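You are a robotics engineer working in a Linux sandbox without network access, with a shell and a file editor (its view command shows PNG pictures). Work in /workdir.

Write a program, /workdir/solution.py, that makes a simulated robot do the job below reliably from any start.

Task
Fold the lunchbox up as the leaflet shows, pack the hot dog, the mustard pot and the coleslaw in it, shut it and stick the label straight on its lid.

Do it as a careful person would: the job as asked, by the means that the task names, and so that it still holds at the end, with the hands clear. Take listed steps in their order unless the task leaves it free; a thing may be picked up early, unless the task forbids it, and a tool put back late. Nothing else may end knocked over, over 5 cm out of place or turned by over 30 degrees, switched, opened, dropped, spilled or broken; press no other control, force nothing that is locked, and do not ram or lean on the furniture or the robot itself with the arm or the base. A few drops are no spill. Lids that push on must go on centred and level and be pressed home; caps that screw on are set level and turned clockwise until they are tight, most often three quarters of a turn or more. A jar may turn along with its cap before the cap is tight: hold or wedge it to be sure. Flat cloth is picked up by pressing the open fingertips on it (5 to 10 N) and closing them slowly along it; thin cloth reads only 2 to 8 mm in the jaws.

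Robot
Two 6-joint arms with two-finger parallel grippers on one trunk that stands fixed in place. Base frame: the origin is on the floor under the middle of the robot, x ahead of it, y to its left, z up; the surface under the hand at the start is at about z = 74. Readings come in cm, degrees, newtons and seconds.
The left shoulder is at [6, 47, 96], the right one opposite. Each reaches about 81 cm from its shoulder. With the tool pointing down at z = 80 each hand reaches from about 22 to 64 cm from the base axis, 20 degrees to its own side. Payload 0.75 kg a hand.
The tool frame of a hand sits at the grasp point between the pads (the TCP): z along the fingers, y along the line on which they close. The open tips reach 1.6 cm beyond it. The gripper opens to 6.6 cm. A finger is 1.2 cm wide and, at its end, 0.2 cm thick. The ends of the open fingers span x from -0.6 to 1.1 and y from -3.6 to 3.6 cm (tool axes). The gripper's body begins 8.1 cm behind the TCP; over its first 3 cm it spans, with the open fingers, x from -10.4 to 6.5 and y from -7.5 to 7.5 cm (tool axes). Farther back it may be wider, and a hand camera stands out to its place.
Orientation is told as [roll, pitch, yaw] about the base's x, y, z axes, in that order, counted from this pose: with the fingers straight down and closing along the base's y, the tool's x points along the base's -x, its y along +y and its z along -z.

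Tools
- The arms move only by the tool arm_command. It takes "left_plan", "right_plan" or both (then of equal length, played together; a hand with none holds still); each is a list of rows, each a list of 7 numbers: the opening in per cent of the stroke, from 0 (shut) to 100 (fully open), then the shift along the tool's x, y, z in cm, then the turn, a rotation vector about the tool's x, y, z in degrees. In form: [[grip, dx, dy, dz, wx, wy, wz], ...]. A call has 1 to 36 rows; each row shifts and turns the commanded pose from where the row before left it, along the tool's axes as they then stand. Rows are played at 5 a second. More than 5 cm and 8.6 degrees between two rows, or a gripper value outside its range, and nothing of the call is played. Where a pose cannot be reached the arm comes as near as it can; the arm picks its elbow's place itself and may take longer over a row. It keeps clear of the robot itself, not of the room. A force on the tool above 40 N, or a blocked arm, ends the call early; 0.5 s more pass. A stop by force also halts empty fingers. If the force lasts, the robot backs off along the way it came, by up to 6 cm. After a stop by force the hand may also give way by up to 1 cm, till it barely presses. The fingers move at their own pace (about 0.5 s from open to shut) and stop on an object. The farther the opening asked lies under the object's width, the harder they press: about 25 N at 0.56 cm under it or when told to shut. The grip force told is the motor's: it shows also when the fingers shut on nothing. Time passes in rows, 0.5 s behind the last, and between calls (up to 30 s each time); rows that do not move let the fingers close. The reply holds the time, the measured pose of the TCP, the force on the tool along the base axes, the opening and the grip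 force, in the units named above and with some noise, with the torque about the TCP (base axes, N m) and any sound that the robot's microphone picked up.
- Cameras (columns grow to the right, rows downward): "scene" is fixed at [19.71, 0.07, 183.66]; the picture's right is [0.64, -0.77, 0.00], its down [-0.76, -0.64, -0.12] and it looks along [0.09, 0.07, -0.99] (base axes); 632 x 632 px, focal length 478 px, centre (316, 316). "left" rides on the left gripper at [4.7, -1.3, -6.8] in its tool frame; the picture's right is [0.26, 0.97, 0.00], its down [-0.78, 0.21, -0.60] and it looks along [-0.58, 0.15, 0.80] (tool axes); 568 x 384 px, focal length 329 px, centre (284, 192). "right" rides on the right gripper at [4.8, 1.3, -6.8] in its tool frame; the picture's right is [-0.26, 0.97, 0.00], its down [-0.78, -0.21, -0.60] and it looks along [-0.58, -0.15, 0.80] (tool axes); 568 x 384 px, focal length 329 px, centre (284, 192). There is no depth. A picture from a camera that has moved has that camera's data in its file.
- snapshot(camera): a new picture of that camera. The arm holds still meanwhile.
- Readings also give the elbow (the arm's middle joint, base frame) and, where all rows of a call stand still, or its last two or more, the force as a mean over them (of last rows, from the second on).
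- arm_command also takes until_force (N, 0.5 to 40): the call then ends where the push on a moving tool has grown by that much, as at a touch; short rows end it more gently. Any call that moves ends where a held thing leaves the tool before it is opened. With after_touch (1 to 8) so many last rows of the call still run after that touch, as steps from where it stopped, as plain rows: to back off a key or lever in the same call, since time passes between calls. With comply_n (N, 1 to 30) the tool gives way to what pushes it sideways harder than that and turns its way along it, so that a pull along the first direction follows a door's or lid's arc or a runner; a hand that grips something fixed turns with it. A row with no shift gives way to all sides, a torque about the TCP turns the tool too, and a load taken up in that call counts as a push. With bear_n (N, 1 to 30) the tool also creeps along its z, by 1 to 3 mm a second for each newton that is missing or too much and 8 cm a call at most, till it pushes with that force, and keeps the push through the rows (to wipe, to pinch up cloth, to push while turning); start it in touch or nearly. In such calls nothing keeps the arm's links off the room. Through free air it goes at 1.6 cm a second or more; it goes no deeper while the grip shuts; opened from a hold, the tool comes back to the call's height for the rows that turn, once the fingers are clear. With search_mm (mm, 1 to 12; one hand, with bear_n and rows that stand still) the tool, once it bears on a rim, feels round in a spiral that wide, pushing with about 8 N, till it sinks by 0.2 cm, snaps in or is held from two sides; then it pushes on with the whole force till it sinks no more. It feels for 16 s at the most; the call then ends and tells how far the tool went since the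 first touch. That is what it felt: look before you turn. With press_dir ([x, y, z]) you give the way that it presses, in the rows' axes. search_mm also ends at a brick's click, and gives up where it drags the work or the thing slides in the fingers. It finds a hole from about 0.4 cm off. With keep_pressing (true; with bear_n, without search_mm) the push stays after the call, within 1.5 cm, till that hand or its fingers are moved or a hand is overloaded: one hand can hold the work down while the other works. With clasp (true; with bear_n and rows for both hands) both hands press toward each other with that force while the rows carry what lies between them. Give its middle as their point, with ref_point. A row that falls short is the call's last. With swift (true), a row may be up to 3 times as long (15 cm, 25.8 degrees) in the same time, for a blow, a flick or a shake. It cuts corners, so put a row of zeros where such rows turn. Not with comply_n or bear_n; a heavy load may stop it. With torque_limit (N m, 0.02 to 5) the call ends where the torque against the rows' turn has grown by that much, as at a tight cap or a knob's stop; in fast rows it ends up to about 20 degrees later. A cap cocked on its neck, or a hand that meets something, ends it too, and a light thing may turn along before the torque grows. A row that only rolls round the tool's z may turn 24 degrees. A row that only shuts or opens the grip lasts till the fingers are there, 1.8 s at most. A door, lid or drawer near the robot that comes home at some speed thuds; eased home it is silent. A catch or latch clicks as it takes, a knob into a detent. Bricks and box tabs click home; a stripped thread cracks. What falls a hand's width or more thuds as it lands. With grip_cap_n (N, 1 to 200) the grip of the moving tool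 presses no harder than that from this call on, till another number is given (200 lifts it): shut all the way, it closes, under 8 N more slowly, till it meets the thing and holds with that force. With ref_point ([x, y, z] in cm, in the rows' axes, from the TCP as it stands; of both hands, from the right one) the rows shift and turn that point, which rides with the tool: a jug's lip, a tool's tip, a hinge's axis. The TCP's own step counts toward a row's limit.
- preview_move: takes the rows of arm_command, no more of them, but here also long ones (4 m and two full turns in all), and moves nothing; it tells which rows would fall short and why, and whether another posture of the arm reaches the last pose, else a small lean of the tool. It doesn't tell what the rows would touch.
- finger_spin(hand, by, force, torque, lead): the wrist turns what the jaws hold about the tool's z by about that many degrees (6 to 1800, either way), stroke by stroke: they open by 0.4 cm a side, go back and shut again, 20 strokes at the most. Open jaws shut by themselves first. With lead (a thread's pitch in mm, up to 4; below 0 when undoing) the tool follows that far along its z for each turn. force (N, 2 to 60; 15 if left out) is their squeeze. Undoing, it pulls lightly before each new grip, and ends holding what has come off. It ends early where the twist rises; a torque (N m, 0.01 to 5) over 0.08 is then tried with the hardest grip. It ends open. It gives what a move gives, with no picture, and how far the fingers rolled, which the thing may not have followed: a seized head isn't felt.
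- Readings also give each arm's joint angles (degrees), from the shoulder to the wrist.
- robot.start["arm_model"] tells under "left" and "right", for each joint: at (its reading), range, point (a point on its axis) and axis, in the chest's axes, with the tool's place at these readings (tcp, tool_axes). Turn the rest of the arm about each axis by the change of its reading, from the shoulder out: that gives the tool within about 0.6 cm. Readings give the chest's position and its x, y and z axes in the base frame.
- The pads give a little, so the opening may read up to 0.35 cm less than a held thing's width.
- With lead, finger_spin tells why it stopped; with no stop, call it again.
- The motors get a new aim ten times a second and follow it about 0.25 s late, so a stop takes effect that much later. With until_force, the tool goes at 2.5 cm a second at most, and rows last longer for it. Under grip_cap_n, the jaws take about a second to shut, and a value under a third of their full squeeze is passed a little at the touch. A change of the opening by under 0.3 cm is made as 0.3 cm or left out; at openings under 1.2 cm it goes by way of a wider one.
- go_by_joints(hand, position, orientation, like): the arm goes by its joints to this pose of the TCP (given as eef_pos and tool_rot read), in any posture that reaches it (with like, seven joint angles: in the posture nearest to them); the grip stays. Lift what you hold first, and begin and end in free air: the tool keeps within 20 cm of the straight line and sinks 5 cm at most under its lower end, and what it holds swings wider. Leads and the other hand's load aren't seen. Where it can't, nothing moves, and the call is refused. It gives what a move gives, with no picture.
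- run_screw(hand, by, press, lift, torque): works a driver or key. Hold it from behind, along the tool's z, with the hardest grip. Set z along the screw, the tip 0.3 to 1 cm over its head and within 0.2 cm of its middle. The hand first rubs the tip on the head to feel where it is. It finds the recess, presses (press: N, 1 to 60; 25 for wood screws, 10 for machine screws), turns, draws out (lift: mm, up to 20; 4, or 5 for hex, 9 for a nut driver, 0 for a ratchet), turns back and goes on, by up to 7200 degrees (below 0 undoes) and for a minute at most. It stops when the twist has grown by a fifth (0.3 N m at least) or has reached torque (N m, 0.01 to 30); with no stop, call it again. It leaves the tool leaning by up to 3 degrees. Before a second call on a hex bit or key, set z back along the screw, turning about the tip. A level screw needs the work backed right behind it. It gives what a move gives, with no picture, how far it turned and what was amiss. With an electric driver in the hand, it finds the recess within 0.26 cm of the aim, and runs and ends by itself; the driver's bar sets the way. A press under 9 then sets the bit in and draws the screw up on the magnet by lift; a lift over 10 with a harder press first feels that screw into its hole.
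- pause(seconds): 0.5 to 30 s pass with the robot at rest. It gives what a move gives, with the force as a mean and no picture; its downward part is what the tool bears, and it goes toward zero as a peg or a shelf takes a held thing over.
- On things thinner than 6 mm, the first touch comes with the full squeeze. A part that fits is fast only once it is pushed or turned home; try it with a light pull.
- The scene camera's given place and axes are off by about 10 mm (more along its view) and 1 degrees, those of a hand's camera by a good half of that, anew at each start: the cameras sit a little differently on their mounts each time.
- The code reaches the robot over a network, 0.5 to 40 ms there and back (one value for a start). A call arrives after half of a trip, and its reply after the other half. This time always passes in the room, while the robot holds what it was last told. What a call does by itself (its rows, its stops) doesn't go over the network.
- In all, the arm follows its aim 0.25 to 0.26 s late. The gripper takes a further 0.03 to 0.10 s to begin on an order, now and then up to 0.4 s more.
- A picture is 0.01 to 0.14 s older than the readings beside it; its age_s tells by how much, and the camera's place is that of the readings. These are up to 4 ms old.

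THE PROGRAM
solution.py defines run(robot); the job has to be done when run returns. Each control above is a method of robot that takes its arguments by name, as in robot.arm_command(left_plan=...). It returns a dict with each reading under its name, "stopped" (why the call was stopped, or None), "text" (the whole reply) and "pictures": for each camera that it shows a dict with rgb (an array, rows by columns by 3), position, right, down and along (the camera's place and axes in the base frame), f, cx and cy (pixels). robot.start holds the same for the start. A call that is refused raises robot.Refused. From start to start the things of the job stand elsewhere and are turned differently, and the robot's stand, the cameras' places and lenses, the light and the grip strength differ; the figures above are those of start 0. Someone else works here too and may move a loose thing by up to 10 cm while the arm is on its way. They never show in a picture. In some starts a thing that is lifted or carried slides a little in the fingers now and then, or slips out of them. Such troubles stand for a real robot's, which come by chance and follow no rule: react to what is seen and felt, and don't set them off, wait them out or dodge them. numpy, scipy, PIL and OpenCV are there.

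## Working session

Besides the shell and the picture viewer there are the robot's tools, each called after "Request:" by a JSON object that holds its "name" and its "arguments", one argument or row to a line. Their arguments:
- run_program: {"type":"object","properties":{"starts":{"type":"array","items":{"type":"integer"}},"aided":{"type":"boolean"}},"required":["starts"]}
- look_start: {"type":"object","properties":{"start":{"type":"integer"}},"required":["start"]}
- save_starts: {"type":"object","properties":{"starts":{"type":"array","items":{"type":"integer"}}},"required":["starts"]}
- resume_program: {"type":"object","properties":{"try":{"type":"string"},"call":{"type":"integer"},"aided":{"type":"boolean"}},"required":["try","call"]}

Start 0 reads:
clock: 0.0
left_eef_pos: [43.7, 34.33, 97.09]
left_tool_rot: [0.3, 0.6, -0.1]
left_force: [1.0, -0.2, 0.3]
left_torque: [0.06, -0.04, -0.02]
left_finger_gap: 6.61
left_grip_force: 0.2
left_joint angles: [18.6, 9.8, 0.0, 94.7, -0.1, 76.2, 18.4]
left_elbow: [16.39, 43.51, 124.61]
right_eef_pos: [28.99, -1.94, 107.22]
right_tool_rot: [-0.7, 0.3, 0.0]
right_force: [0.0, -1.6, -0.7]
right_torque: [0.02, 0.04, -0.01]
right_finger_gap: 6.61
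right_grip_force: 0.0
right_joint angles: [63.0, 37.3, 0.0, 31.3, 0.0, 112.2, 62.9]
right_elbow: [16.39, -26.61, 116.19]
chest position: [0.0, 0.01, 95.99]
chest axes: [[1.0, -0.0004, 0.0], [0.0004, 1.0, 0.0], [0.0, 0.0, 1.0]]
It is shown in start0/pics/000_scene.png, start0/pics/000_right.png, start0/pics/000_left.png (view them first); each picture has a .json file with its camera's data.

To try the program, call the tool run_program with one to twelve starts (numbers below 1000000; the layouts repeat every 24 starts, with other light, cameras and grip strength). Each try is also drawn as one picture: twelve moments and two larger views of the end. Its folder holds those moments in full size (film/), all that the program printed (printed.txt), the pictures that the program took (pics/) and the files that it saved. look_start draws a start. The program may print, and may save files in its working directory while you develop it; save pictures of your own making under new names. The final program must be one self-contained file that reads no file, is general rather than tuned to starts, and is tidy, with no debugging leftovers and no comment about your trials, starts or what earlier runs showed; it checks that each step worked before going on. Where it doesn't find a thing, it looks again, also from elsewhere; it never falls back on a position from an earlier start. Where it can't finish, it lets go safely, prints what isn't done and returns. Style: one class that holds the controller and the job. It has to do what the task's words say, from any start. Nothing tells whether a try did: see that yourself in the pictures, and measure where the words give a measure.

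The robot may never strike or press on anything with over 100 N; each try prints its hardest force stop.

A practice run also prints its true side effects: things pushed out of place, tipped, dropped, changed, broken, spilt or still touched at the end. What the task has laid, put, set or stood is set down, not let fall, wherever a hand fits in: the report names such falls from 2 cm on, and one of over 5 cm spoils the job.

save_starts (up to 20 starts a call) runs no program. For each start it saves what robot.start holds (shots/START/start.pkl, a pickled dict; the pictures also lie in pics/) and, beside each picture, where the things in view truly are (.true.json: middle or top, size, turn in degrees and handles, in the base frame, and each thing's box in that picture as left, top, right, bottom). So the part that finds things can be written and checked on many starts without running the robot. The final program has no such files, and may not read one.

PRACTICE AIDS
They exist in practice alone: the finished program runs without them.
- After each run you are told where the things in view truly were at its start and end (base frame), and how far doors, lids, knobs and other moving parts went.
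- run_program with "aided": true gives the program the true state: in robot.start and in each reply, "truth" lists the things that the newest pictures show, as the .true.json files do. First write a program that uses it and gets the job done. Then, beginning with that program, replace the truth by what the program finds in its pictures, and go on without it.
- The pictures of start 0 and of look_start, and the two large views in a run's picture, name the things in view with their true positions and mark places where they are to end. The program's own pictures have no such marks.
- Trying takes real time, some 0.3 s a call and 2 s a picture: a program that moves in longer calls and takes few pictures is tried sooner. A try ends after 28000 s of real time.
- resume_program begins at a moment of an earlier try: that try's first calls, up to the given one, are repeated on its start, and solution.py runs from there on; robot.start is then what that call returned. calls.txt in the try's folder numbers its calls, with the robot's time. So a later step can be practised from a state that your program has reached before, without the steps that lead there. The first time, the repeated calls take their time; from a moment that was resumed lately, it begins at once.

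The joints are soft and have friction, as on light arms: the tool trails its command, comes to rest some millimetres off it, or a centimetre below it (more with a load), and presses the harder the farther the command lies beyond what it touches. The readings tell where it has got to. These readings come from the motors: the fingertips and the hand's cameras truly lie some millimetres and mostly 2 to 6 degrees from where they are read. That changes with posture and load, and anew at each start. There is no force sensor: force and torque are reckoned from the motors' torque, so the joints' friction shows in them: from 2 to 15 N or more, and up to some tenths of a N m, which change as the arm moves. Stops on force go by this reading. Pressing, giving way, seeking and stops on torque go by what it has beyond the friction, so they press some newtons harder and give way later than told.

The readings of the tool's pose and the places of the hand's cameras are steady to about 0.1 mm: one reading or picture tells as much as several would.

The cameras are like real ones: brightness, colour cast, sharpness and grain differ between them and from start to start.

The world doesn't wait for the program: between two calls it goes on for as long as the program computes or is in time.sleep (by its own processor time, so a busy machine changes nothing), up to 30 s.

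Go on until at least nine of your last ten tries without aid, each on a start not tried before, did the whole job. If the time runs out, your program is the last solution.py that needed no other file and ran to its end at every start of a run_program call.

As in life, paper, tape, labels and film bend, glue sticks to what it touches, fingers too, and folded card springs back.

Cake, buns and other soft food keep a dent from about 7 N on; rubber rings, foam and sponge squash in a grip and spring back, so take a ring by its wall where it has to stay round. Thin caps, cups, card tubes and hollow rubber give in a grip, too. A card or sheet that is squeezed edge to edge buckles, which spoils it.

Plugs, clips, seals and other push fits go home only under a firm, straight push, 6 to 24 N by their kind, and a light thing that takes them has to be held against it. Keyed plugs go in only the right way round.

```bash
cd /workdir && ls -laR . | head -50 && cat start0/pics/*.json; nproc; free -g
```

```text
.:
total 16
drwxr-xr-x  4 agent agent 4096 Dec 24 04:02 .
drwxr-xr-x 22 root  root  4096 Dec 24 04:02 ..
drwxr-xr-x  2 agent agent 4096 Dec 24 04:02 pics
drwxr-xr-x  3 agent agent 4096 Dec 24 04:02 start0

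./pics:
total 8
drwxr-xr-x 2 agent agent 4096 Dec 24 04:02 .
drwxr-xr-x 4 agent agent 4096 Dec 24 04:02 ..

./start0:
total 12
drwxr-xr-x 3 agent agent 4096 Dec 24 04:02 .
drwxr-xr-x 4 agent agent 4096 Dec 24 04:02 ..
drwxr-xr-x 2 agent agent 4096 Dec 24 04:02 pics

./start0/pics:
total 1092
drwxr-xr-x 2 agent agent   4096 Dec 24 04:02 .
drwxr-xr-x 3 agent agent   4096 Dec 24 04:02 ..
-rw-r--r-- 1 agent agent    195 Jan  1  1970 000_left.json
-rw-r--r-- 1 agent agent 231365 Jan  1  1970 000_left.png
-rw-r--r-- 1 agent agent    196 Jan  1  1970 000_right.json
-rw-r--r-- 1 agent agent 279396 Jan  1  1970 000_right.png
-rw-r--r-- 1 agent agent    195 Jan  1  1970 000_scene.json
-rw-r--r-- 1 agent agent 578610 Jan  1  1970 000_scene.png
{"position": [39.03, 33.12, 103.95], "right": [-0.2537, 0.9673, 0.0071], "down": [0.7831, 0.201, 0.5884], "along": [0.5678, 0.1548, -0.8085], "f": 329.2, "cx": 284.0, "cy": 192.0, "age_s": 0.098}{"position": [24.28, -0.57, 114.01], "right": [0.2561, 0.9665, -0.0138], "down": [0.7793, -0.198, 0.5946], "along": [0.572, -0.1631, -0.8039], "f": 329.2, "cx": 284.0, "cy": 192.0, "age_s": 0.108}{"position": [19.71, 0.07, 183.66], "right": [0.6399, -0.7685, 0.0], "down": [-0.7633, -0.6356, -0.1161], "along": [0.0892, 0.0743, -0.9932], "f": 478.3, "cx": 316.0, "cy": 316.0, "age_s": 0.087}2
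               total        used        free      shared  buff/cache   available
Mem:               3           0           3           0           0           3
Swap:              0           0           0
```

View /workdir/start0/pics/000_scene.png

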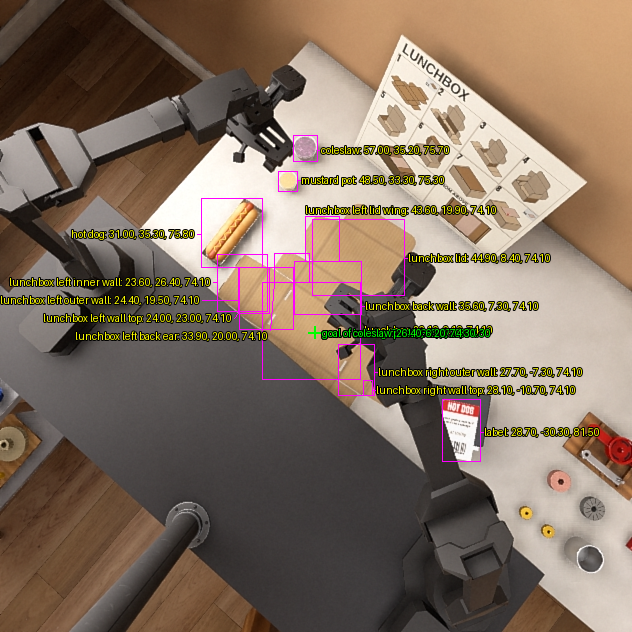

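View /workdir/start0/pics/000_right.png

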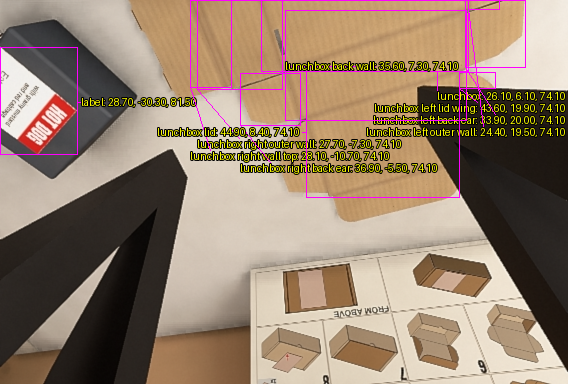

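View /workdir/start0/pics/000_left.png

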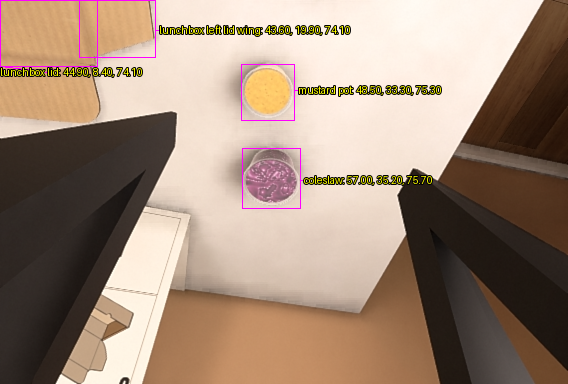

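Request:
{"name": "save_starts", "arguments": {
  "starts": [0,1,2,3,4,5,6,7,8,9,10,11,12,13,14,15,16,17,18,19]
}}

```text
shots/0: start.pkl, pics/000_scene.true.json, pics/000_right.true.json, pics/000_left.true.json
shots/1: start.pkl, pics/000_scene.true.json, pics/000_right.true.json, pics/000_left.true.json
shots/2: start.pkl, pics/000_scene.true.json, pics/000_right.true.json, pics/000_left.true.json
shots/3: start.pkl, pics/000_scene.true.json, pics/000_right.true.json, pics/000_left.true.json
shots/4: start.pkl, pics/000_scene.true.json, pics/000_right.true.json, pics/000_left.true.json
shots/5: start.pkl, pics/000_scene.true.json, pics/000_right.true.json, pics/000_left.true.json
shots/6: start.pkl, pics/000_scene.true.json, pics/000_right.true.json, pics/000_left.true.json
shots/7: start.pkl, pics/000_scene.true.json, pics/000_right.true.json, pics/000_left.true.json
shots/8: start.pkl, pics/000_scene.true.json, pics/000_right.true.json, pics/000_left.true.json
shots/9: start.pkl, pics/000_scene.true.json, pics/000_right.true.json, pics/000_left.true.json
shots/10: start.pkl, pics/000_scene.true.json, pics/000_right.true.json, pics/000_left.true.json
shots/11: start.pkl, pics/000_scene.true.json, pics/000_right.true.json, pics/000_left.true.json
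shots/12: start.pkl, pics/000_scene.true.json, pics/000_right.true.json, pics/000_left.true.json
shots/13: start.pkl, pics/000_scene.true.json, pics/000_right.true.json, pics/000_left.true.json
shots/14: start.pkl, pics/000_scene.true.json, pics/000_right.true.json, pics/000_left.true.json
shots/15: start.pkl, pics/000_scene.true.json, pics/000_right.true.json, pics/000_left.true.json
shots/16: start.pkl, pics/000_scene.true.json, pics/000_right.true.json, pics/000_left.true.json
shots/17: start.pkl, pics/000_scene.true.json, pics/000_right.true.json, pics/000_left.true.json
shots/18: start.pkl, pics/000_scene.true.json, pics/000_right.true.json, pics/000_left.true.json
shots/19: start.pkl, pics/000_scene.true.json, pics/000_right.true.json, pics/000_left.true.json
```

Request:
{"name": "save_starts", "arguments": {
  "starts": [20,21,22,23]
}}

```text
shots/20: start.pkl, pics/000_scene.true.json, pics/000_right.true.json, pics/000_left.true.json
shots/21: start.pkl, pics/000_scene.true.json, pics/000_right.true.json, pics/000_left.true.json
shots/22: start.pkl, pics/000_scene.true.json, pics/000_right.true.json, pics/000_left.true.json
shots/23: start.pkl, pics/000_scene.true.json, pics/000_right.true.json, pics/000_left.true.json
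```

```bash
cd /workdir && ls shots/0 shots/0/pics; cat shots/0/pics/000_scene.true.json; echo; python3 -c "
import pickle
d=pickle.load(open('shots/0/start.pkl','rb'))
for k,v in d.items():
    if k!='pictures': print(k, ':', v)
for k,v in d['pictures'].items():
    print(k, {a:(b if a!='rgb' else b.shape) for a,b in v.items()})
"; python3 -V; pip list 2>/dev/null
```

```text
shots/0:
pics
start.pkl

shots/0/pics:
000_left.json
000_left.png
000_left.true.json
000_right.json
000_right.png
000_right.true.json
000_scene.json
000_scene.png
000_scene.true.json
{"time_s": 0.0, "things": [{"name": "lunchbox", "centre": [26.1, 6.1, 74.1], "size": [20.6, 12.8, 0.3], "yaw": -83.0, "tilt": 0, "foot_top_z": [74.0, 74.3], "box": [262, 282, 360, 379]}, {"name": "hot dog", "centre": [31.0, 35.3, 75.8], "size": [16.6, 5.4, 3.6], "yaw": 3.0, "tilt": 0, "foot_top_z": [74.0, 77.6], "box": [201, 198, 262, 267]}, {"name": "lunchbox inside", "top": [26.4, 6.2, 74.3], "size": [16.2, 10.1], "yaw": -83.0}, {"name": "mustard pot", "centre": [48.5, 33.3, 75.3], "size": [4.4, 4.4, 2.7], "yaw": -110.0, "tilt": 0, "foot_top_z": [74.0, 76.7], "box": [278, 171, 297, 191]}, {"name": "coleslaw", "centre": [57.0, 35.2, 75.7], "size": [5.6, 5.6, 3.4], "yaw": 39.0, "tilt": 0, "foot_top_z": [74.0, 77.4], "box": [293, 135, 317, 161]}, {"name": "label", "centre": [28.7, -30.3, 81.5], "size": [7.6, 11.4, 0.0], "yaw": -61.0, "tilt": 0, "foot_top_z": [81.4, 81.6], "box": [442, 399, 480, 461]}, {"name": "lunchbox left lid wing", "centre": [43.6, 19.9, 74.1], "handles": [[44.7, 22.3, 74.1]], "moves": "turns", "axis": [0.99, 0.12, 0.0], "pivot": [43.6, 17.5, 74.1], "now": 0.0, "shut_open": [90.0, 0.0], "box": [305, 216, 339, 261]}, {"name": "lunchbox left back ear", "centre": [33.9, 20.0, 74.1], "handles": [[33.2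, 22.3, 74.1]], "moves": "turns", "axis": [0.99, 0.12, 0.0], "pivot": [34.4, 17.2, 74.1], "now": 0.0, "shut_open": [90.0, 0.0], "box": [274, 253, 309, 282]}, {"name": "lunchbox left inner wall", "centre": [23.6, 26.4, 74.1], "handles": [[23.4, 28.7, 74.1]], "moves": "turns", "axis": [0.99, 0.12, 0.0], "pivot": [24.0, 23.3, 74.1], "now": 0.0, "shut_open": [90.0, 0.0], "box": [217, 254, 267, 311]}, {"name": "lunchbox left wall top", "centre": [24.0, 23.0, 74.1], "moves": "turns", "axis": [0.99, 0.12, 0.0], "pivot": [24.1, 22.6, 74.1], "now": 0.0, "shut_open": [90.0, 0.0], "box": [238, 267, 269, 313]}, {"name": "lunchbox left outer wall", "centre": [24.4, 19.5, 74.1], "moves": "turns", "axis": [0.99, 0.12, 0.0], "pivot": [24.8, 16.4, 74.1], "now": 0.0, "shut_open": [90.0, 0.0], "box": [239, 267, 293, 329]}, {"name": "lunchbox right outer wall", "centre": [27.7, -7.3, 74.1], "moves": "turns", "axis": [-0.99, -0.12, 0.0], "pivot": [27.3, -4.1, 74.1], "now": 0.0, "shut_open": [90.0, 0.0], "box": [338, 344, 374, 395]}, {"name": "lunchbox right wall top", "centre": [28.1, -10.7, 74.1], "moves": "turns", "axis": [-0.99, -0.12, 0.0], "pivot": [28.0, -10.4, 74.1], "now": 0.0, "shut_open": [90.0, 0.0], "box": [363, 380, 372, 395]}, {"name": "lunchbox right back ear", "centre": [36.9, -5.5, 74.1], "handles": [[36.8, -7.9, 74.1]], "moves": "turns", "axis": [-0.99, -0.12, 0.0], "pivot": [36.8, -2.6, 74.1], "now": 0.0, "shut_open": [90.0, 0.0]}, {"name": "lunchbox lid", "centre": [44.9, 8.4, 74.1], "moves": "turns", "axis": [0.12, -0.99, 0.0], "pivot": [38.7, 7.6, 74.1], "now": -0.0, "shut_open": [90.0, 0.0], "box": [312, 219, 404, 295]}, {"name": "lunchbox back wall", "centre": [35.6, 7.3, 74.1], "moves": "turns", "axis": [0.12, -0.99, 0.0], "pivot": [32.4, 6.9, 74.1], "now": -0.0, "shut_open":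 [90.0, 0.0], "box": [294, 261, 361, 314]}]}
stopped : None
text : clock: 0.0
left_eef_pos: [43.7, 34.33, 97.09]
left_tool_rot: [0.3, 0.6, -0.1]
left_force: [1.0, -0.2, 0.3]
left_torque: [0.06, -0.04, -0.02]
left_finger_gap: 6.61
left_grip_force: 0.2
left_joint angles: [18.6, 9.8, 0.0, 94.7, -0.1, 76.2, 18.4]
left_elbow: [16.39, 43.51, 124.61]
right_eef_pos: [28.99, -1.94, 107.22]
right_tool_rot: [-0.7, 0.3, 0.0]
right_force: [0.0, -1.6, -0.7]
right_torque: [0.02, 0.04, -0.01]
right_finger_gap: 6.61
right_grip_force: 0.0
right_joint angles: [63.0, 37.3, 0.0, 31.3, 0.0, 112.2, 62.9]
right_elbow: [16.39, -26.61, 116.19]
chest position: [0.0, 0.01, 95.99]
chest axes: [[1.0, -0.0004, 0.0], [0.0004, 1.0, 0.0], [0.0, 0.0, 1.0]]
clock : 0.0
left_eef_pos : [43.7, 34.33, 97.09]
left_tool_rot : [0.3, 0.6, -0.1]
left_force : [1.0, -0.2, 0.3]
left_torque : [0.06, -0.04, -0.02]
left_finger_gap : 6.61
left_grip_force : 0.2
left_joint angles : [18.6, 9.8, 0.0, 94.7, -0.1, 76.2, 18.4]
left_elbow : [16.39, 43.51, 124.61]
right_eef_pos : [28.99, -1.94, 107.22]
right_tool_rot : [-0.7, 0.3, 0.0]
right_force : [0.0, -1.6, -0.7]
right_torque : [0.02, 0.04, -0.01]
right_finger_gap : 6.61
right_grip_force : 0.0
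right_joint angles : [63.0, 37.3, 0.0, 31.3, 0.0, 112.2, 62.9]
right_elbow : [16.39, -26.61, 116.19]
chest position : [0.0, 0.01, 95.99]
chest axes : [[1.0, -0.0004, 0.0], [0.0004, 1.0, 0.0], [0.0, 0.0, 1.0]]
arm_model : {'left': {'at': [18.56, 9.76, 0.0, 94.72, -0.05, 76.24, 18.44], 'range': [[-175.0, 175.0], [-104.0, 70.0], [0.0, 0.0], [2.0, 178.0], [-175.0, 175.0], [-105.0, 126.0], [-175.0, 175.0]], 'point': [[6.0, 47.0, -4.8], [6.0, 47.0, 0.0], [6.0, 47.0, 0.0], [16.39, 43.51, 28.56], [34.74, 37.35, 23.55], [43.92, 34.26, 21.05], [43.8, 34.32, 10.58]], 'axis': [[0.0, 0.0, -1.0], [0.3184, 0.948, 0.0], [0.0, 0.0, 0.0], [0.3184, 0.948, 0.0], [-0.9178, 0.3083, 0.2501], [0.3186, 0.9479, 0.0009], [0.0117, -0.0049, 0.9999]], 'slides': [False, False, False, False, False, False, False], 'tcp': [43.7, 34.36, 1.08], 'tool_axes': [[-0.9999, 0.0016, 0.0109], [0.0017, 1.0, 0.0049], [-0.0109, 0.0049, -0.9999]]}, 'right': {'at': [63.0, 37.32, 0.0, 31.31, -0.02, 112.16, 62.92], 'range': [[-175.0, 175.0], [-104.0, 70.0], [0.0, 0.0], [2.0, 178.0], [-175.0, 175.0], [-105.0, 126.0], [-175.0, 175.0]], 'point': [[6.0, -47.0, -4.81], [6.0, -47.0, 0.0], [6.0, -47.0, 0.0], [16.41, -26.58, 20.25], [24.86, -9.98, 27.54], [29.09, -1.68, 31.18], [29.03, -1.81, 20.71]], 'axis': [[0.0, 0.0, 1.0], [-0.891, 0.454, 0.0], [0.0, 0.0, 0.0], [-0.891, 0.454, 0.0], [0.4228, 0.8297, 0.3644], [-0.891, 0.4541, -0.0003], [-0.006, -0.0124, -0.9999]], 'slides': [False, False, False, False, False, False, False], 'tcp': [28.98, -1.93, 11.21], 'tool_axes': [[-1.0, -0.0005, 0.0052], [-0.0006, 0.9999, -0.0124], [-0.0052, -0.0124, -0.9999]]}}
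scene {'position': array([1.9710e+01, 7.0000e-02, 1.8366e+02]), 'right': array([ 0.6399, -0.7685,  0.    ]), 'down': array([-0.7633, -0.6356, -0.1161]), 'along': array([ 0.0892,  0.0743, -0.9932]), 'f': 478.3, 'cx': 316.0, 'cy': 316.0, 'age_s': 0.087, 'rgb': (632, 632, 3)}
right {'position': array([ 24.28,  -0.57, 114.01]), 'right': array([ 0.2561,  0.9665, -0.0138]), 'down': array([ 0.7793, -0.198 ,  0.5946]), 'along': array([ 0.572 , -0.1631, -0.8039]), 'f': 329.2, 'cx': 284.0, 'cy': 192.0, 'age_s': 0.108, 'rgb': (384, 568, 3)}
left {'position': array([ 39.03,  33.12, 103.95]), 'right': array([-0.2537,  0.9673,  0.0071]), 'down': array([0.7831, 0.201 , 0.5884]), 'along': array([ 0.5678,  0.1548, -0.8085]), 'f': 329.2, 'cx': 284.0, 'cy': 192.0, 'age_s': 0.098, 'rgb': (384, 568, 3)}
Python 3.13.15
```

```bash
cd /workdir && mkdir -p v && python3 -c "
from PIL import Image
for g in range(4):
    M=Image.new('RGB',(632*3,632*2))
    for i in range(6):
        M.paste(Image.open(f'shots/{g*6+i}/pics/000_scene.png'),((i%3)*632,(i//3)*632))
    M.save(f'v/m{g}.png')
"
```

```text
(no output)
```

View /workdir/v/m0.png

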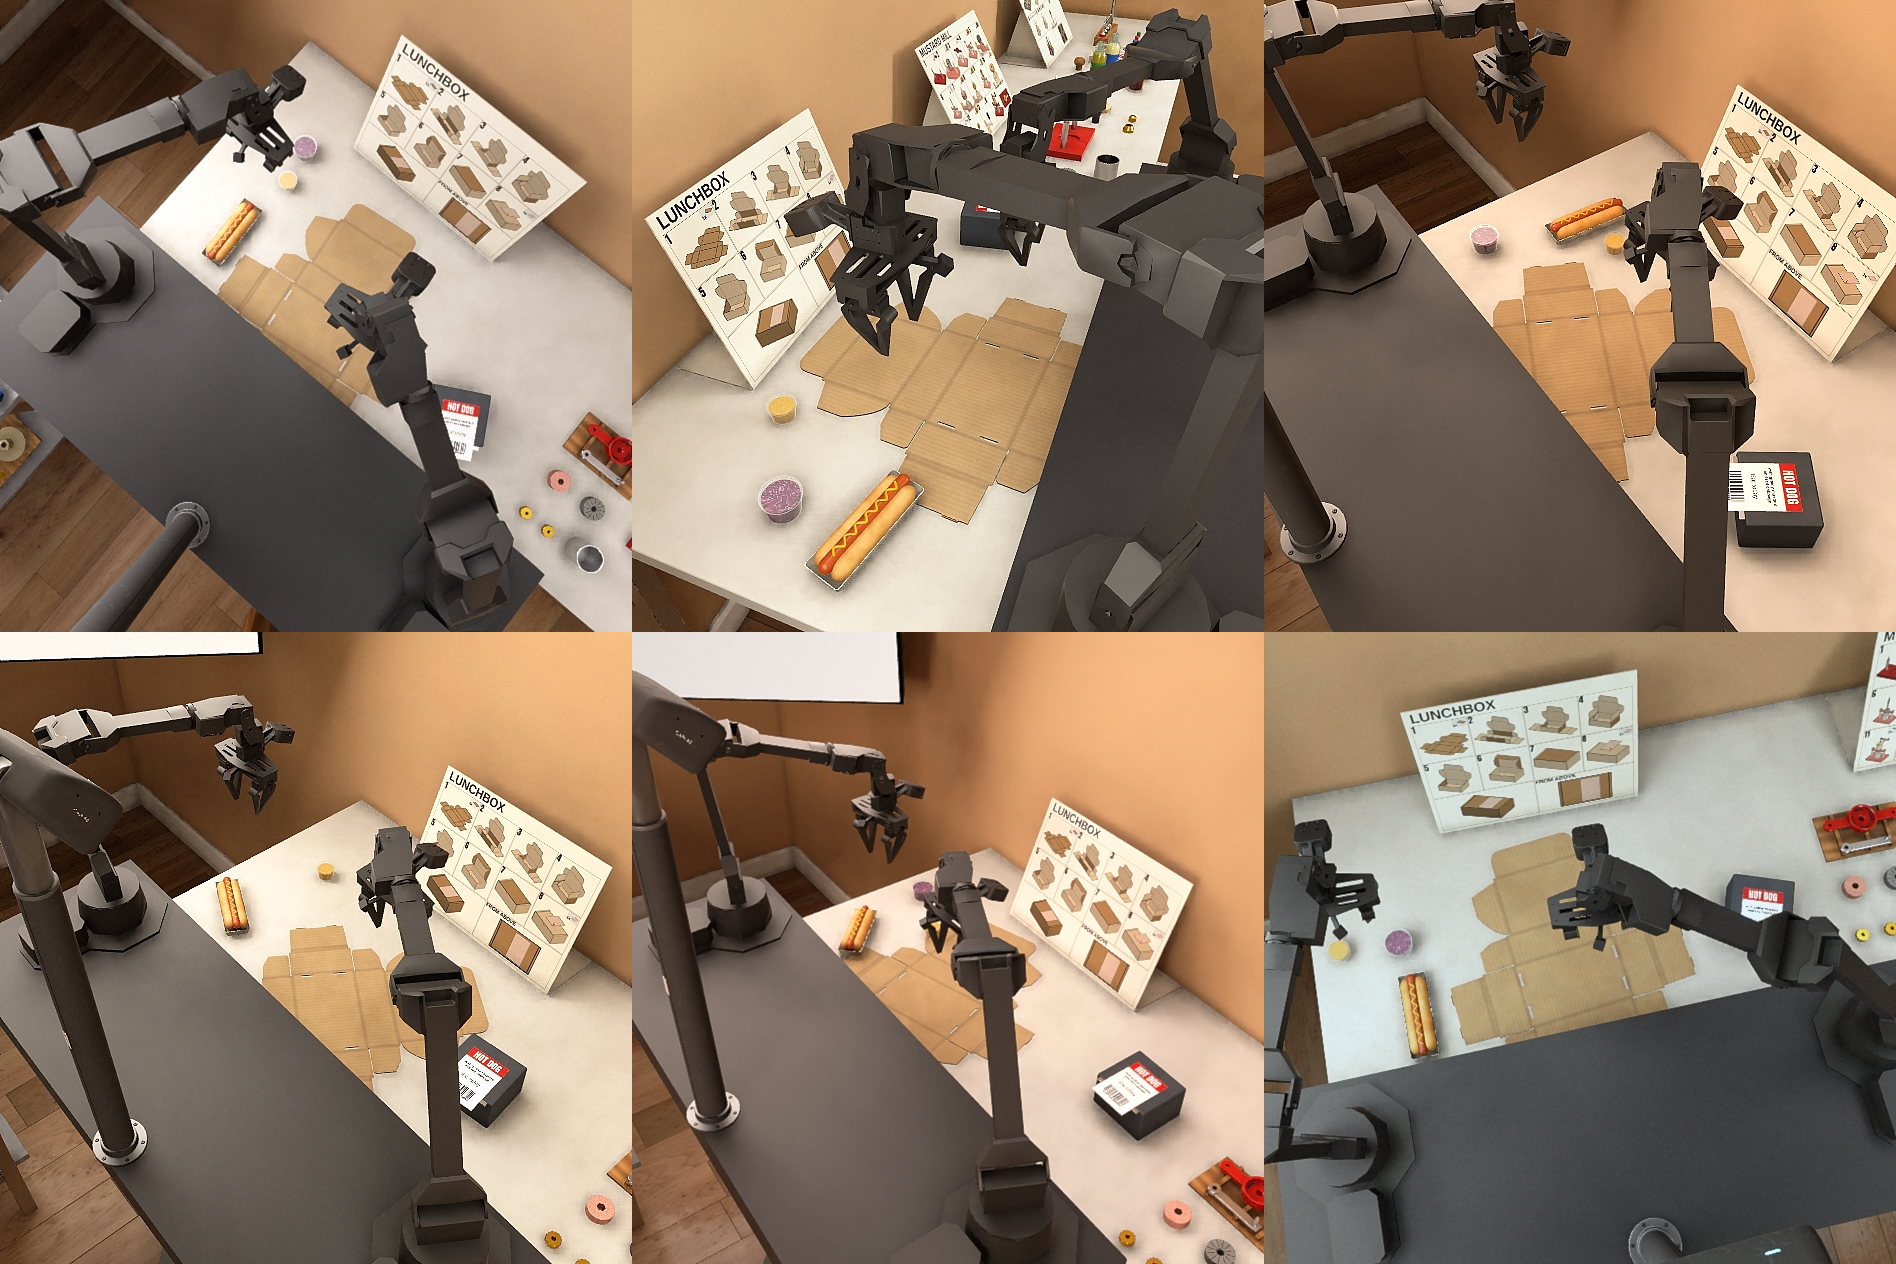

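View /workdir/v/m1.png

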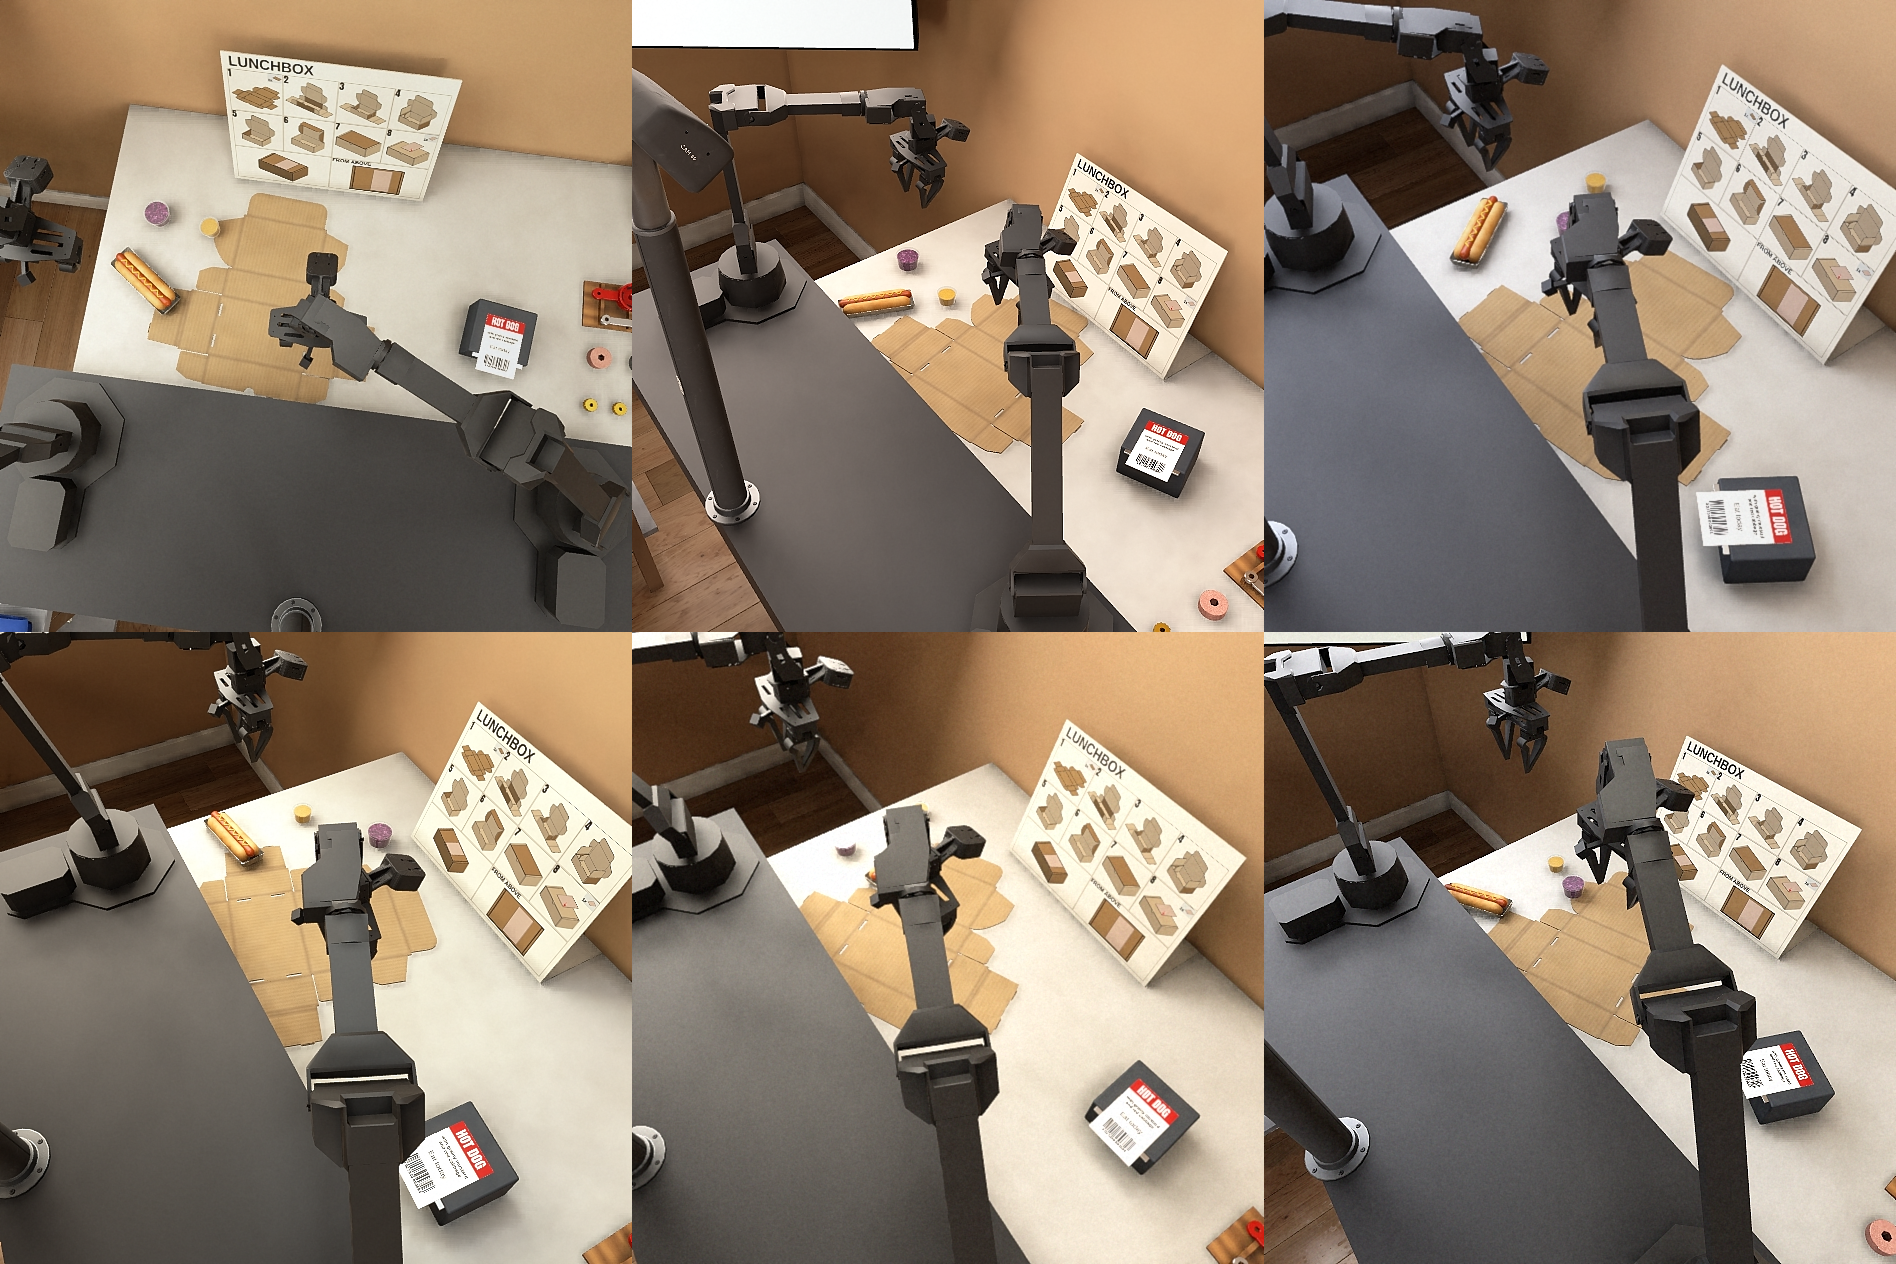

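```bash
cd /workdir && python3 -c "
import json,pickle,glob
import numpy as np
for s in range(24):
    T={}
    for f in glob.glob(f'shots/{s}/pics/*.true.json'):
        for t in json.load(open(f))['things']: T[t['name']]=t
    d=pickle.load(open(f'shots/{s}/start.pkl','rb'))
    p=d['pictures']['scene']
    print(s,'cam',np.round(p['position']),np.round(p['along'],2),p['f'],'chest',d['chest position'], 'sh',d['arm_model']['left']['point'][1],d['arm_model']['right']['point'][1], d['left_eef_pos'], d['right_eef_pos'])
    print('    ',' | '.join(f\"{n[:4]} {T[n]['centre']} {T[n]['size']} {T[n]['yaw']}\" for n in ['lunchbox','hot dog','mustard pot','coleslaw','label'] if n in T))
names=set()
for f in glob.glob(f'shots/*/pics/*.true.json'):
    for t in json.load(open(f))['things']: names.add(t['name'])
print(names)
"
```

```text
0 cam [ 20.   0. 184.] [ 0.09  0.07 -0.99] 478.3 chest [0.0, 0.01, 95.99] sh [6.0, 47.0, 0.0] [6.0, -47.0, 0.0] [43.7, 34.33, 97.09] [28.99, -1.94, 107.22]
     lunc [26.1, 6.1, 74.1] [20.6, 12.8, 0.3] -83.0 | hot  [31.0, 35.3, 75.8] [16.6, 5.4, 3.6] 3.0 | must [48.5, 33.3, 75.3] [4.4, 4.4, 2.7] -110.0 | cole [57.0, 35.2, 75.7] [5.6, 5.6, 3.4] 39.0 | labe [28.7, -30.3, 81.5] [7.6, 11.4, 0.0] -61.0
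1 cam [ 13.  76. 143.] [ 0.28 -0.72 -0.63] 617.6 chest [0.02, -0.0, 95.99] sh [6.0, 47.0, 0.0] [6.0, -47.0, 0.0] [35.82, 30.43, 100.87] [28.92, 1.13, 94.8]
     lunc [29.9, 11.1, 74.2] [20.6, 12.8, 0.3] -93.0 | hot  [36.6, 40.5, 76.0] [16.6, 5.4, 3.6] -104.0 | must [57.1, 27.6, 75.3] [4.4, 4.4, 2.7] -62.0 | cole [48.3, 41.3, 75.7] [5.6, 5.6, 3.4] -180.0 | labe [41.7, -33.7, 81.5] [7.6, 11.4, 0.0] -79.0
2 cam [-18. -60. 187.] [ 0.37  0.53 -0.77] 820.9 chest [0.01, 0.01, 95.99] sh [6.0, 47.0, 0.0] [6.0, -47.0, 0.0] [35.86, 38.32, 103.65] [35.28, -3.28, 100.87]
     lunc [27.9, 9.6, 74.1] [20.6, 12.8, 0.3] -116.0 | hot  [50.2, 36.2, 75.8] [16.6, 5.4, 3.6] 175.0 | must [50.7, 27.6, 75.3] [4.4, 4.4, 2.7] -15.0 | cole [30.4, 42.4, 75.7] [5.6, 5.6, 3.4] 15.0 | labe [34.7, -28.6, 81.5] [7.6, 11.4, 0.0] -126.0
3 cam [-43. -78. 208.] [ 0.45  0.54 -0.71] 868.2 chest [-0.01, -0.0, 96.0] sh [6.0, 47.0, 0.0] [6.0, -47.0, 0.0] [36.13, 39.66, 102.6] [35.15, -4.09, 99.89]
     lunc [28.3, 5.2, 74.1] [20.6, 12.8, 0.3] -124.0 | hot  [30.7, 41.2, 75.8] [16.6, 5.4, 3.6] -117.0 | must [53.9, 36.6, 75.3] [4.4, 4.4, 2.7] -120.0 | cole [63.8, 28.5, 75.7] [5.6, 5.6, 3.4] 70.0 | labe [34.1, -27.2, 81.5] [7.6, 11.4, 0.0] -83.0
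4 cam [ -45. -102.  196.] [ 0.46  0.64 -0.62] 868.2 chest [-0.0, -0.01, 96.0] sh [6.0, 47.0, 0.0] [6.0, -47.0, 0.0] [35.29, 35.34, 97.82] [28.88, 1.25, 94.82]
     lunc [30.8, 11.4, 74.2] [20.6, 12.8, 0.3] -73.0 | hot  [30.6, 39.3, 76.0] [16.6, 5.4, 3.6] 45.0 | must [45.0, 29.9, 75.6] [4.4, 4.4, 2.7] 51.0 | cole [51.8, 44.0, 75.7] [5.6, 5.6, 3.4] 136.0 | labe [43.4, -35.1, 81.5] [7.6, 11.4, 0.0] -90.0
5 cam [ -3.   8. 214.] [ 0.26 -0.06 -0.96] 728.6 chest [-0.0, 0.01, 95.99] sh [6.0, 47.0, 0.0] [6.0, -47.0, 0.0] [39.32, 37.55, 104.7] [28.98, -1.27, 107.31]
     lunc [28.4, 3.4, 74.1] [20.6, 12.8, 0.3] -85.0 | hot  [28.0, 33.9, 75.8] [16.6, 5.4, 3.6] -180.0 | must [44.0, 47.1, 75.3] [4.4, 4.4, 2.7] 131.0 | cole [42.8, 35.3, 75.7] [5.6, 5.6, 3.4] 57.0 | labe [31.0, -33.8, 81.5] [7.6, 11.4, 0.0] -111.0
6 cam [ 18.   2. 182.] [ 0.17  0.02 -0.99] 517.0 chest [-0.01, -0.02, 95.99] sh [6.0, 47.0, 0.0] [6.0, -47.0, 0.0] [34.58, 45.44, 103.94] [28.74, 3.08, 94.75]
     lunc [30.9, 14.9, 74.2] [20.6, 12.8, 0.3] -94.0 | hot  [38.7, 40.9, 76.0] [16.6, 5.4, 3.6] -126.0 | must [52.1, 29.2, 75.5] [4.4, 4.4, 2.7] 105.0 | cole [53.6, 40.9, 75.7] [5.6, 5.6, 3.4] 58.0 | labe [33.7, -33.0, 81.5] [7.6, 11.4, 0.0] -98.0
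7 cam [-41. -91. 202.] [ 0.44  0.59 -0.68] 868.2 chest [-0.01, -0.01, 96.0] sh [6.0, 47.0, 0.0] [6.0, -47.0, 0.0] [38.07, 32.56, 103.29] [35.34, -2.04, 98.75]
     lunc [33.2, 6.5, 74.1] [20.6, 12.8, 0.3] -76.0 | hot  [29.1, 36.6, 75.8] [16.6, 5.4, 3.6] -22.0 | must [43.1, 29.4, 75.3] [4.4, 4.4, 2.7] -20.0 | cole [43.0, 45.0, 75.7] [5.6, 5.6, 3.4] -3.0 | labe [45.8, -31.7, 81.5] [7.6, 11.4, 0.0] -66.0
8 cam [-15. -61. 185.] [ 0.35  0.53 -0.77] 868.2 chest [0.0, 0.01, 96.0] sh [6.0, 47.0, 0.0] [6.0, -47.0, 0.0] [32.51, 35.62, 99.11] [28.91, 1.14, 94.86]
     lunc [32.1, 5.8, 74.1] [20.6, 12.8, 0.3] -73.0 | hot  [33.8, 42.2, 75.8] [16.6, 5.4, 3.6] 40.0 | must [58.5, 41.4, 75.3] [4.4, 4.4, 2.7] 151.0 | cole [47.9, 34.2, 75.7] [5.6, 5.6, 3.4] -7.0 | labe [33.4, -28.8, 81.5] [7.6, 11.4, 0.0] -122.0
9 cam [  4. -40. 163.] [ 0.28  0.52 -0.81] 595.6 chest [0.01, -0.03, 96.0] sh [6.0, 47.0, 0.0] [6.0, -47.0, 0.0] [34.1, 46.68, 100.68] [28.59, 4.2, 94.83]
     lunc [26.6, 25.8, 74.2] [20.6, 12.8, 0.3] -107.0 | hot  [30.6, 52.0, 76.0] [16.6, 5.4, 3.6] -82.0 | must [47.1, 52.2, 75.3] [4.4, 4.4, 2.7] 165.0 | cole [58.3, 38.2, 75.7] [5.6, 5.6, 3.4] -162.0 | labe [29.4, -25.2, 81.5] [7.6, 11.4, 0.0] -94.0
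10 cam [  3. -42. 168.] [ 0.32  0.48 -0.82] 587.0 chest [0.01, -0.02, 95.99] sh [6.0, 47.0, 0.0] [6.0, -47.0, 0.0] [27.71, 40.96, 105.2] [28.69, 3.89, 97.7]
     lunc [29.7, 15.2, 74.1] [20.6, 12.8, 0.3] -62.0 | hot  [42.6, 34.9, 76.1] [16.6, 5.4, 3.6] 15.0 | must [54.4, 46.0, 75.3] [4.4, 4.4, 2.7] 158.0 | cole [35.1, 45.7, 75.7] [5.6, 5.6, 3.4] 1.0 | labe [42.4, -34.1, 81.5] [7.6, 11.4, 0.0] -84.0
11 cam [ -9. -40. 159.] [ 0.4   0.51 -0.77] 516.7 chest [-0.0, 0.02, 95.99] sh [6.0, 47.0, 0.0] [6.0, -47.0, 0.0] [37.41, 36.6, 107.11] [28.94, -1.64, 107.19]
     lunc [31.7, 8.8, 74.2] [20.6, 12.8, 0.3] -69.0 | hot  [24.1, 39.4, 76.0] [16.6, 5.4, 3.6] -60.0 | must [45.7, 38.0, 75.3] [4.4, 4.4, 2.7] -170.0 | cole [43.7, 28.5, 76.0] [5.6, 5.6, 3.4] 70.0 | labe [39.1, -30.0, 81.5] [7.6, 11.4, 0.0] -116.0
12 cam [-19. -54. 194.] [ 0.4   0.46 -0.79] 696.7 chest [-0.01, -0.01, 95.99] sh [6.0, 47.0, 0.0] [6.0, -47.0, 0.0] [42.55, 40.48, 107.51] [28.76, -3.5, 106.65]
     lunc [28.7, 6.3, 74.1] [20.6, 12.8, 0.3] -84.0 | hot  [27.1, 40.9, 75.8] [16.6, 5.4, 3.6] 69.0 | must [56.1, 29.2, 75.3] [4.4, 4.4, 2.7] -51.0 | cole [43.0, 29.4, 75.7] [5.6, 5.6, 3.4] -177.0 | labe [45.4, -36.0, 81.5] [7.6, 11.4, 0.0] -54.0
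13 cam [ -4. -33. 164.] [ 0.36  0.41 -0.84] 597.1 chest [-0.02, 0.02, 95.98] sh [6.0, 47.0, 0.0] [6.0, -47.0, 0.0] [40.22, 36.75, 102.25] [28.83, -2.47, 101.38]
     lunc [31.5, 4.3, 74.1] [20.6, 12.8, 0.3] -112.0 | hot  [35.8, 41.4, 75.8] [16.6, 5.4, 3.6] 69.0 | must [57.2, 36.7, 75.3] [4.4, 4.4, 2.7] -11.0 | cole [48.4, 29.8, 75.7] [5.6, 5.6, 3.4] 4.0 | labe [33.5, -29.1, 81.5] [7.6, 11.4, 0.0] -66.0
14 cam [-30. -73. 220.] [ 0.38  0.5  -0.78] 868.2 chest [-0.01, 0.01, 95.99] sh [6.0, 47.0, 0.0] [6.0, -47.0, 0.0] [34.25, 37.31, 101.24] [28.92, -2.11, 101.33]
     lunc [25.2, 5.8, 74.1] [20.6, 12.8, 0.3] -87.0 | hot  [36.4, 40.1, 75.8] [16.6, 5.4, 3.6] -82.0 | must [46.4, 46.5, 75.3] [4.4, 4.4, 2.7] -58.0 | cole [50.8, 29.3, 75.7] [5.6, 5.6, 3.4] 95.0 | labe [43.5, -25.8, 81.5] [7.6, 11.4, 0.0] -85.0
15 cam [ 16.   6. 181.] [ 0.13  0.04 -0.99] 526.9 chest [-0.0, -0.01, 96.0] sh [6.0, 47.0, 0.0] [6.0, -47.0, 0.0] [40.18, 41.82, 103.31] [28.92, -0.27, 98.85]
     lunc [29.8, 9.7, 74.1] [20.6, 12.8, 0.3] -56.0 | hot  [26.7, 40.1, 75.8] [16.6, 5.4, 3.6] -116.0 | must [48.3, 29.7, 75.6] [4.4, 4.4, 2.7] -90.0 | cole [44.7, 42.7, 75.7] [5.6, 5.6, 3.4] 111.0 | labe [27.6, -27.0, 81.5] [7.6, 11.4, 0.0] -103.0
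16 cam [ 18.  66. 153.] [ 0.22 -0.62 -0.75] 618.0 chest [-0.01, -0.0, 96.0] sh [6.0, 47.0, 0.0] [6.0, -47.0, 0.0] [33.55, 32.47, 97.89] [28.8, -3.16, 106.42]
     lunc [33.1, 5.2, 74.1] [20.6, 12.8, 0.3] -57.0 | hot  [34.5, 36.4, 75.8] [16.6, 5.4, 3.6] -6.0 | must [47.0, 40.4, 75.3] [4.4, 4.4, 2.7] 85.0 | cole [56.0, 36.5, 75.7] [5.6, 5.6, 3.4] -40.0 | labe [35.9, -30.5, 81.5] [7.6, 11.4, 0.0] -123.0
17 cam [ 11.   9. 183.] [ 0.26 -0.04 -0.97] 532.3 chest [-0.01, -0.01, 95.99] sh [6.0, 47.0, 0.0] [6.0, -47.0, 0.0] [43.0, 40.6, 101.75] [28.74, -4.0, 104.47]
     lunc [33.1, 7.6, 74.2] [20.6, 12.8, 0.3] -115.0 | hot  [35.5, 35.6, 75.9] [16.6, 5.4, 3.6] 152.0 | must [60.4, 29.5, 75.3] [4.4, 4.4, 2.7] -81.0 | cole [50.0, 45.8, 75.7] [5.6, 5.6, 3.4] -71.0 | labe [43.9, -35.9, 81.5] [7.6, 11.4, 0.0] -54.0
18 cam [ 17. -46. 168.] [ 0.15  0.51 -0.84] 583.1 chest [-0.0, -0.01, 96.0] sh [6.0, 47.0, 0.0] [6.0, -47.0, 0.0] [34.78, 48.53, 103.71] [28.98, 1.2, 99.09]
     lunc [25.6, 13.9, 74.2] [20.6, 12.8, 0.3] -92.0 | hot  [29.4, 45.1, 76.0] [16.6, 5.4, 3.6] 75.0 | must [55.1, 32.0, 75.3] [4.4, 4.4, 2.7] -17.0 | cole [44.1, 40.2, 75.7] [5.6, 5.6, 3.4] 40.0 | labe [24.2, -28.7, 81.5] [7.6, 11.4, 0.0] -91.0
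19 cam [-12. -48. 155.] [ 0.49  0.54 -0.68] 508.4 chest [0.0, 0.01, 96.01] sh [6.0, 47.0, 0.0] [6.0, -47.0, 0.0] [33.37, 47.12, 100.72] [28.97, -1.09, 103.99]
     lunc [28.5, 17.0, 74.1] [20.6, 12.8, 0.3] -67.0 | hot  [29.3, 40.2, 76.0] [16.6, 5.4, 3.6] 140.0 | must [60.1, 35.8, 75.3] [4.4, 4.4, 2.7] -110.0 | cole [50.6, 43.1, 75.7] [5.6, 5.6, 3.4] -101.0 | labe [42.9, -35.5, 81.5] [7.6, 11.4, 0.0] -61.0
20 cam [ -3.  48. 166.] [ 0.44 -0.42 -0.79] 512.9 chest [-0.0, -0.02, 96.01] sh [6.0, 47.0, 0.0] [6.0, -47.0, 0.0] [35.09, 37.99, 99.27] [28.94, 0.65, 94.81]
     lunc [26.5, 2.8, 74.1] [20.6, 12.8, 0.3] -96.0 | hot  [32.2, 37.6, 75.8] [16.6, 5.4, 3.6] 149.0 | must [56.5, 33.5, 75.3] [4.4, 4.4, 2.7] 33.0 | cole [48.8, 46.2, 75.7] [5.6, 5.6, 3.4] -162.0 | labe [36.8, -27.8, 81.5] [7.6, 11.4, 0.0] -66.0
21 cam [ 15.  56. 161.] [ 0.2  -0.54 -0.82] 658.2 chest [-0.0, -0.01, 96.0] sh [6.0, 47.0, 0.0] [6.0, -47.0, 0.0] [30.26, 18.37, 107.69] [35.19, -4.1, 102.5]
     lunc [29.0, -4.0, 74.1] [20.6, 12.8, 0.3] -67.0 | hot  [31.1, 34.1, 75.8] [16.6, 5.4, 3.6] -106.0 | must [50.3, 39.5, 75.3] [4.4, 4.4, 2.7] 86.0 | cole [49.6, 30.3, 75.7] [5.6, 5.6, 3.4] 111.0 | labe [35.1, -35.0, 81.5] [7.6, 11.4, 0.0] -74.0
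22 cam [  9.  70. 156.] [ 0.29 -0.61 -0.74] 583.8 chest [-0.01, 0.0, 96.0] sh [6.0, 47.0, 0.0] [6.0, -47.0, 0.0] [30.9, 37.09, 103.29] [28.84, 2.08, 94.75]
     lunc [26.1, 17.8, 74.1] [20.6, 12.8, 0.3] -83.0 | hot  [33.5, 45.3, 75.8] [16.6, 5.4, 3.6] -34.0 | must [65.4, 38.7, 75.3] [4.4, 4.4, 2.7] -6.0 | cole [54.3, 36.6, 75.7] [5.6, 5.6, 3.4] 170.0 | labe [33.1, -30.3, 81.5] [7.6, 11.4, 0.0] -112.0
23 cam [-45. -81. 210.] [ 0.43  0.55 -0.72] 868.2 chest [0.0, 0.01, 96.0] sh [6.0, 47.0, 0.0] [6.0, -47.0, 0.0] [37.01, 44.44, 99.38] [28.4, 5.45, 94.73]
     lunc [23.4, 13.4, 74.1] [20.6, 12.8, 0.3] -92.0 | hot  [24.3, 39.6, 76.0] [16.6, 5.4, 3.6] 84.0 | must [52.9, 41.7, 75.3] [4.4, 4.4, 2.7] 43.0 | cole [40.3, 34.9, 75.7] [5.6, 5.6, 3.4] 99.0 | labe [38.6, -28.7, 81.5] [7.6, 11.4, 0.0] -71.0
{'label', 'lunchbox left inner wall', 'lunchbox back wall', 'label feeder', 'lunchbox front wall', 'hot dog', 'lunchbox right front ear', 'lunchbox right outer wall', 'mustard pot', 'lunchbox left outer wall', 'lunchbox', 'lunchbox right wall top', 'lunchbox left front ear', 'lunchbox lid', 'lunchbox right lid wing', 'lunchbox tuck flap', 'coleslaw', 'lunchbox right inner wall', 'lunchbox left wall top', 'lunchbox left lid wing', 'lunchbox left back ear', 'lunchbox inside', 'lunchbox right back ear'}
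```

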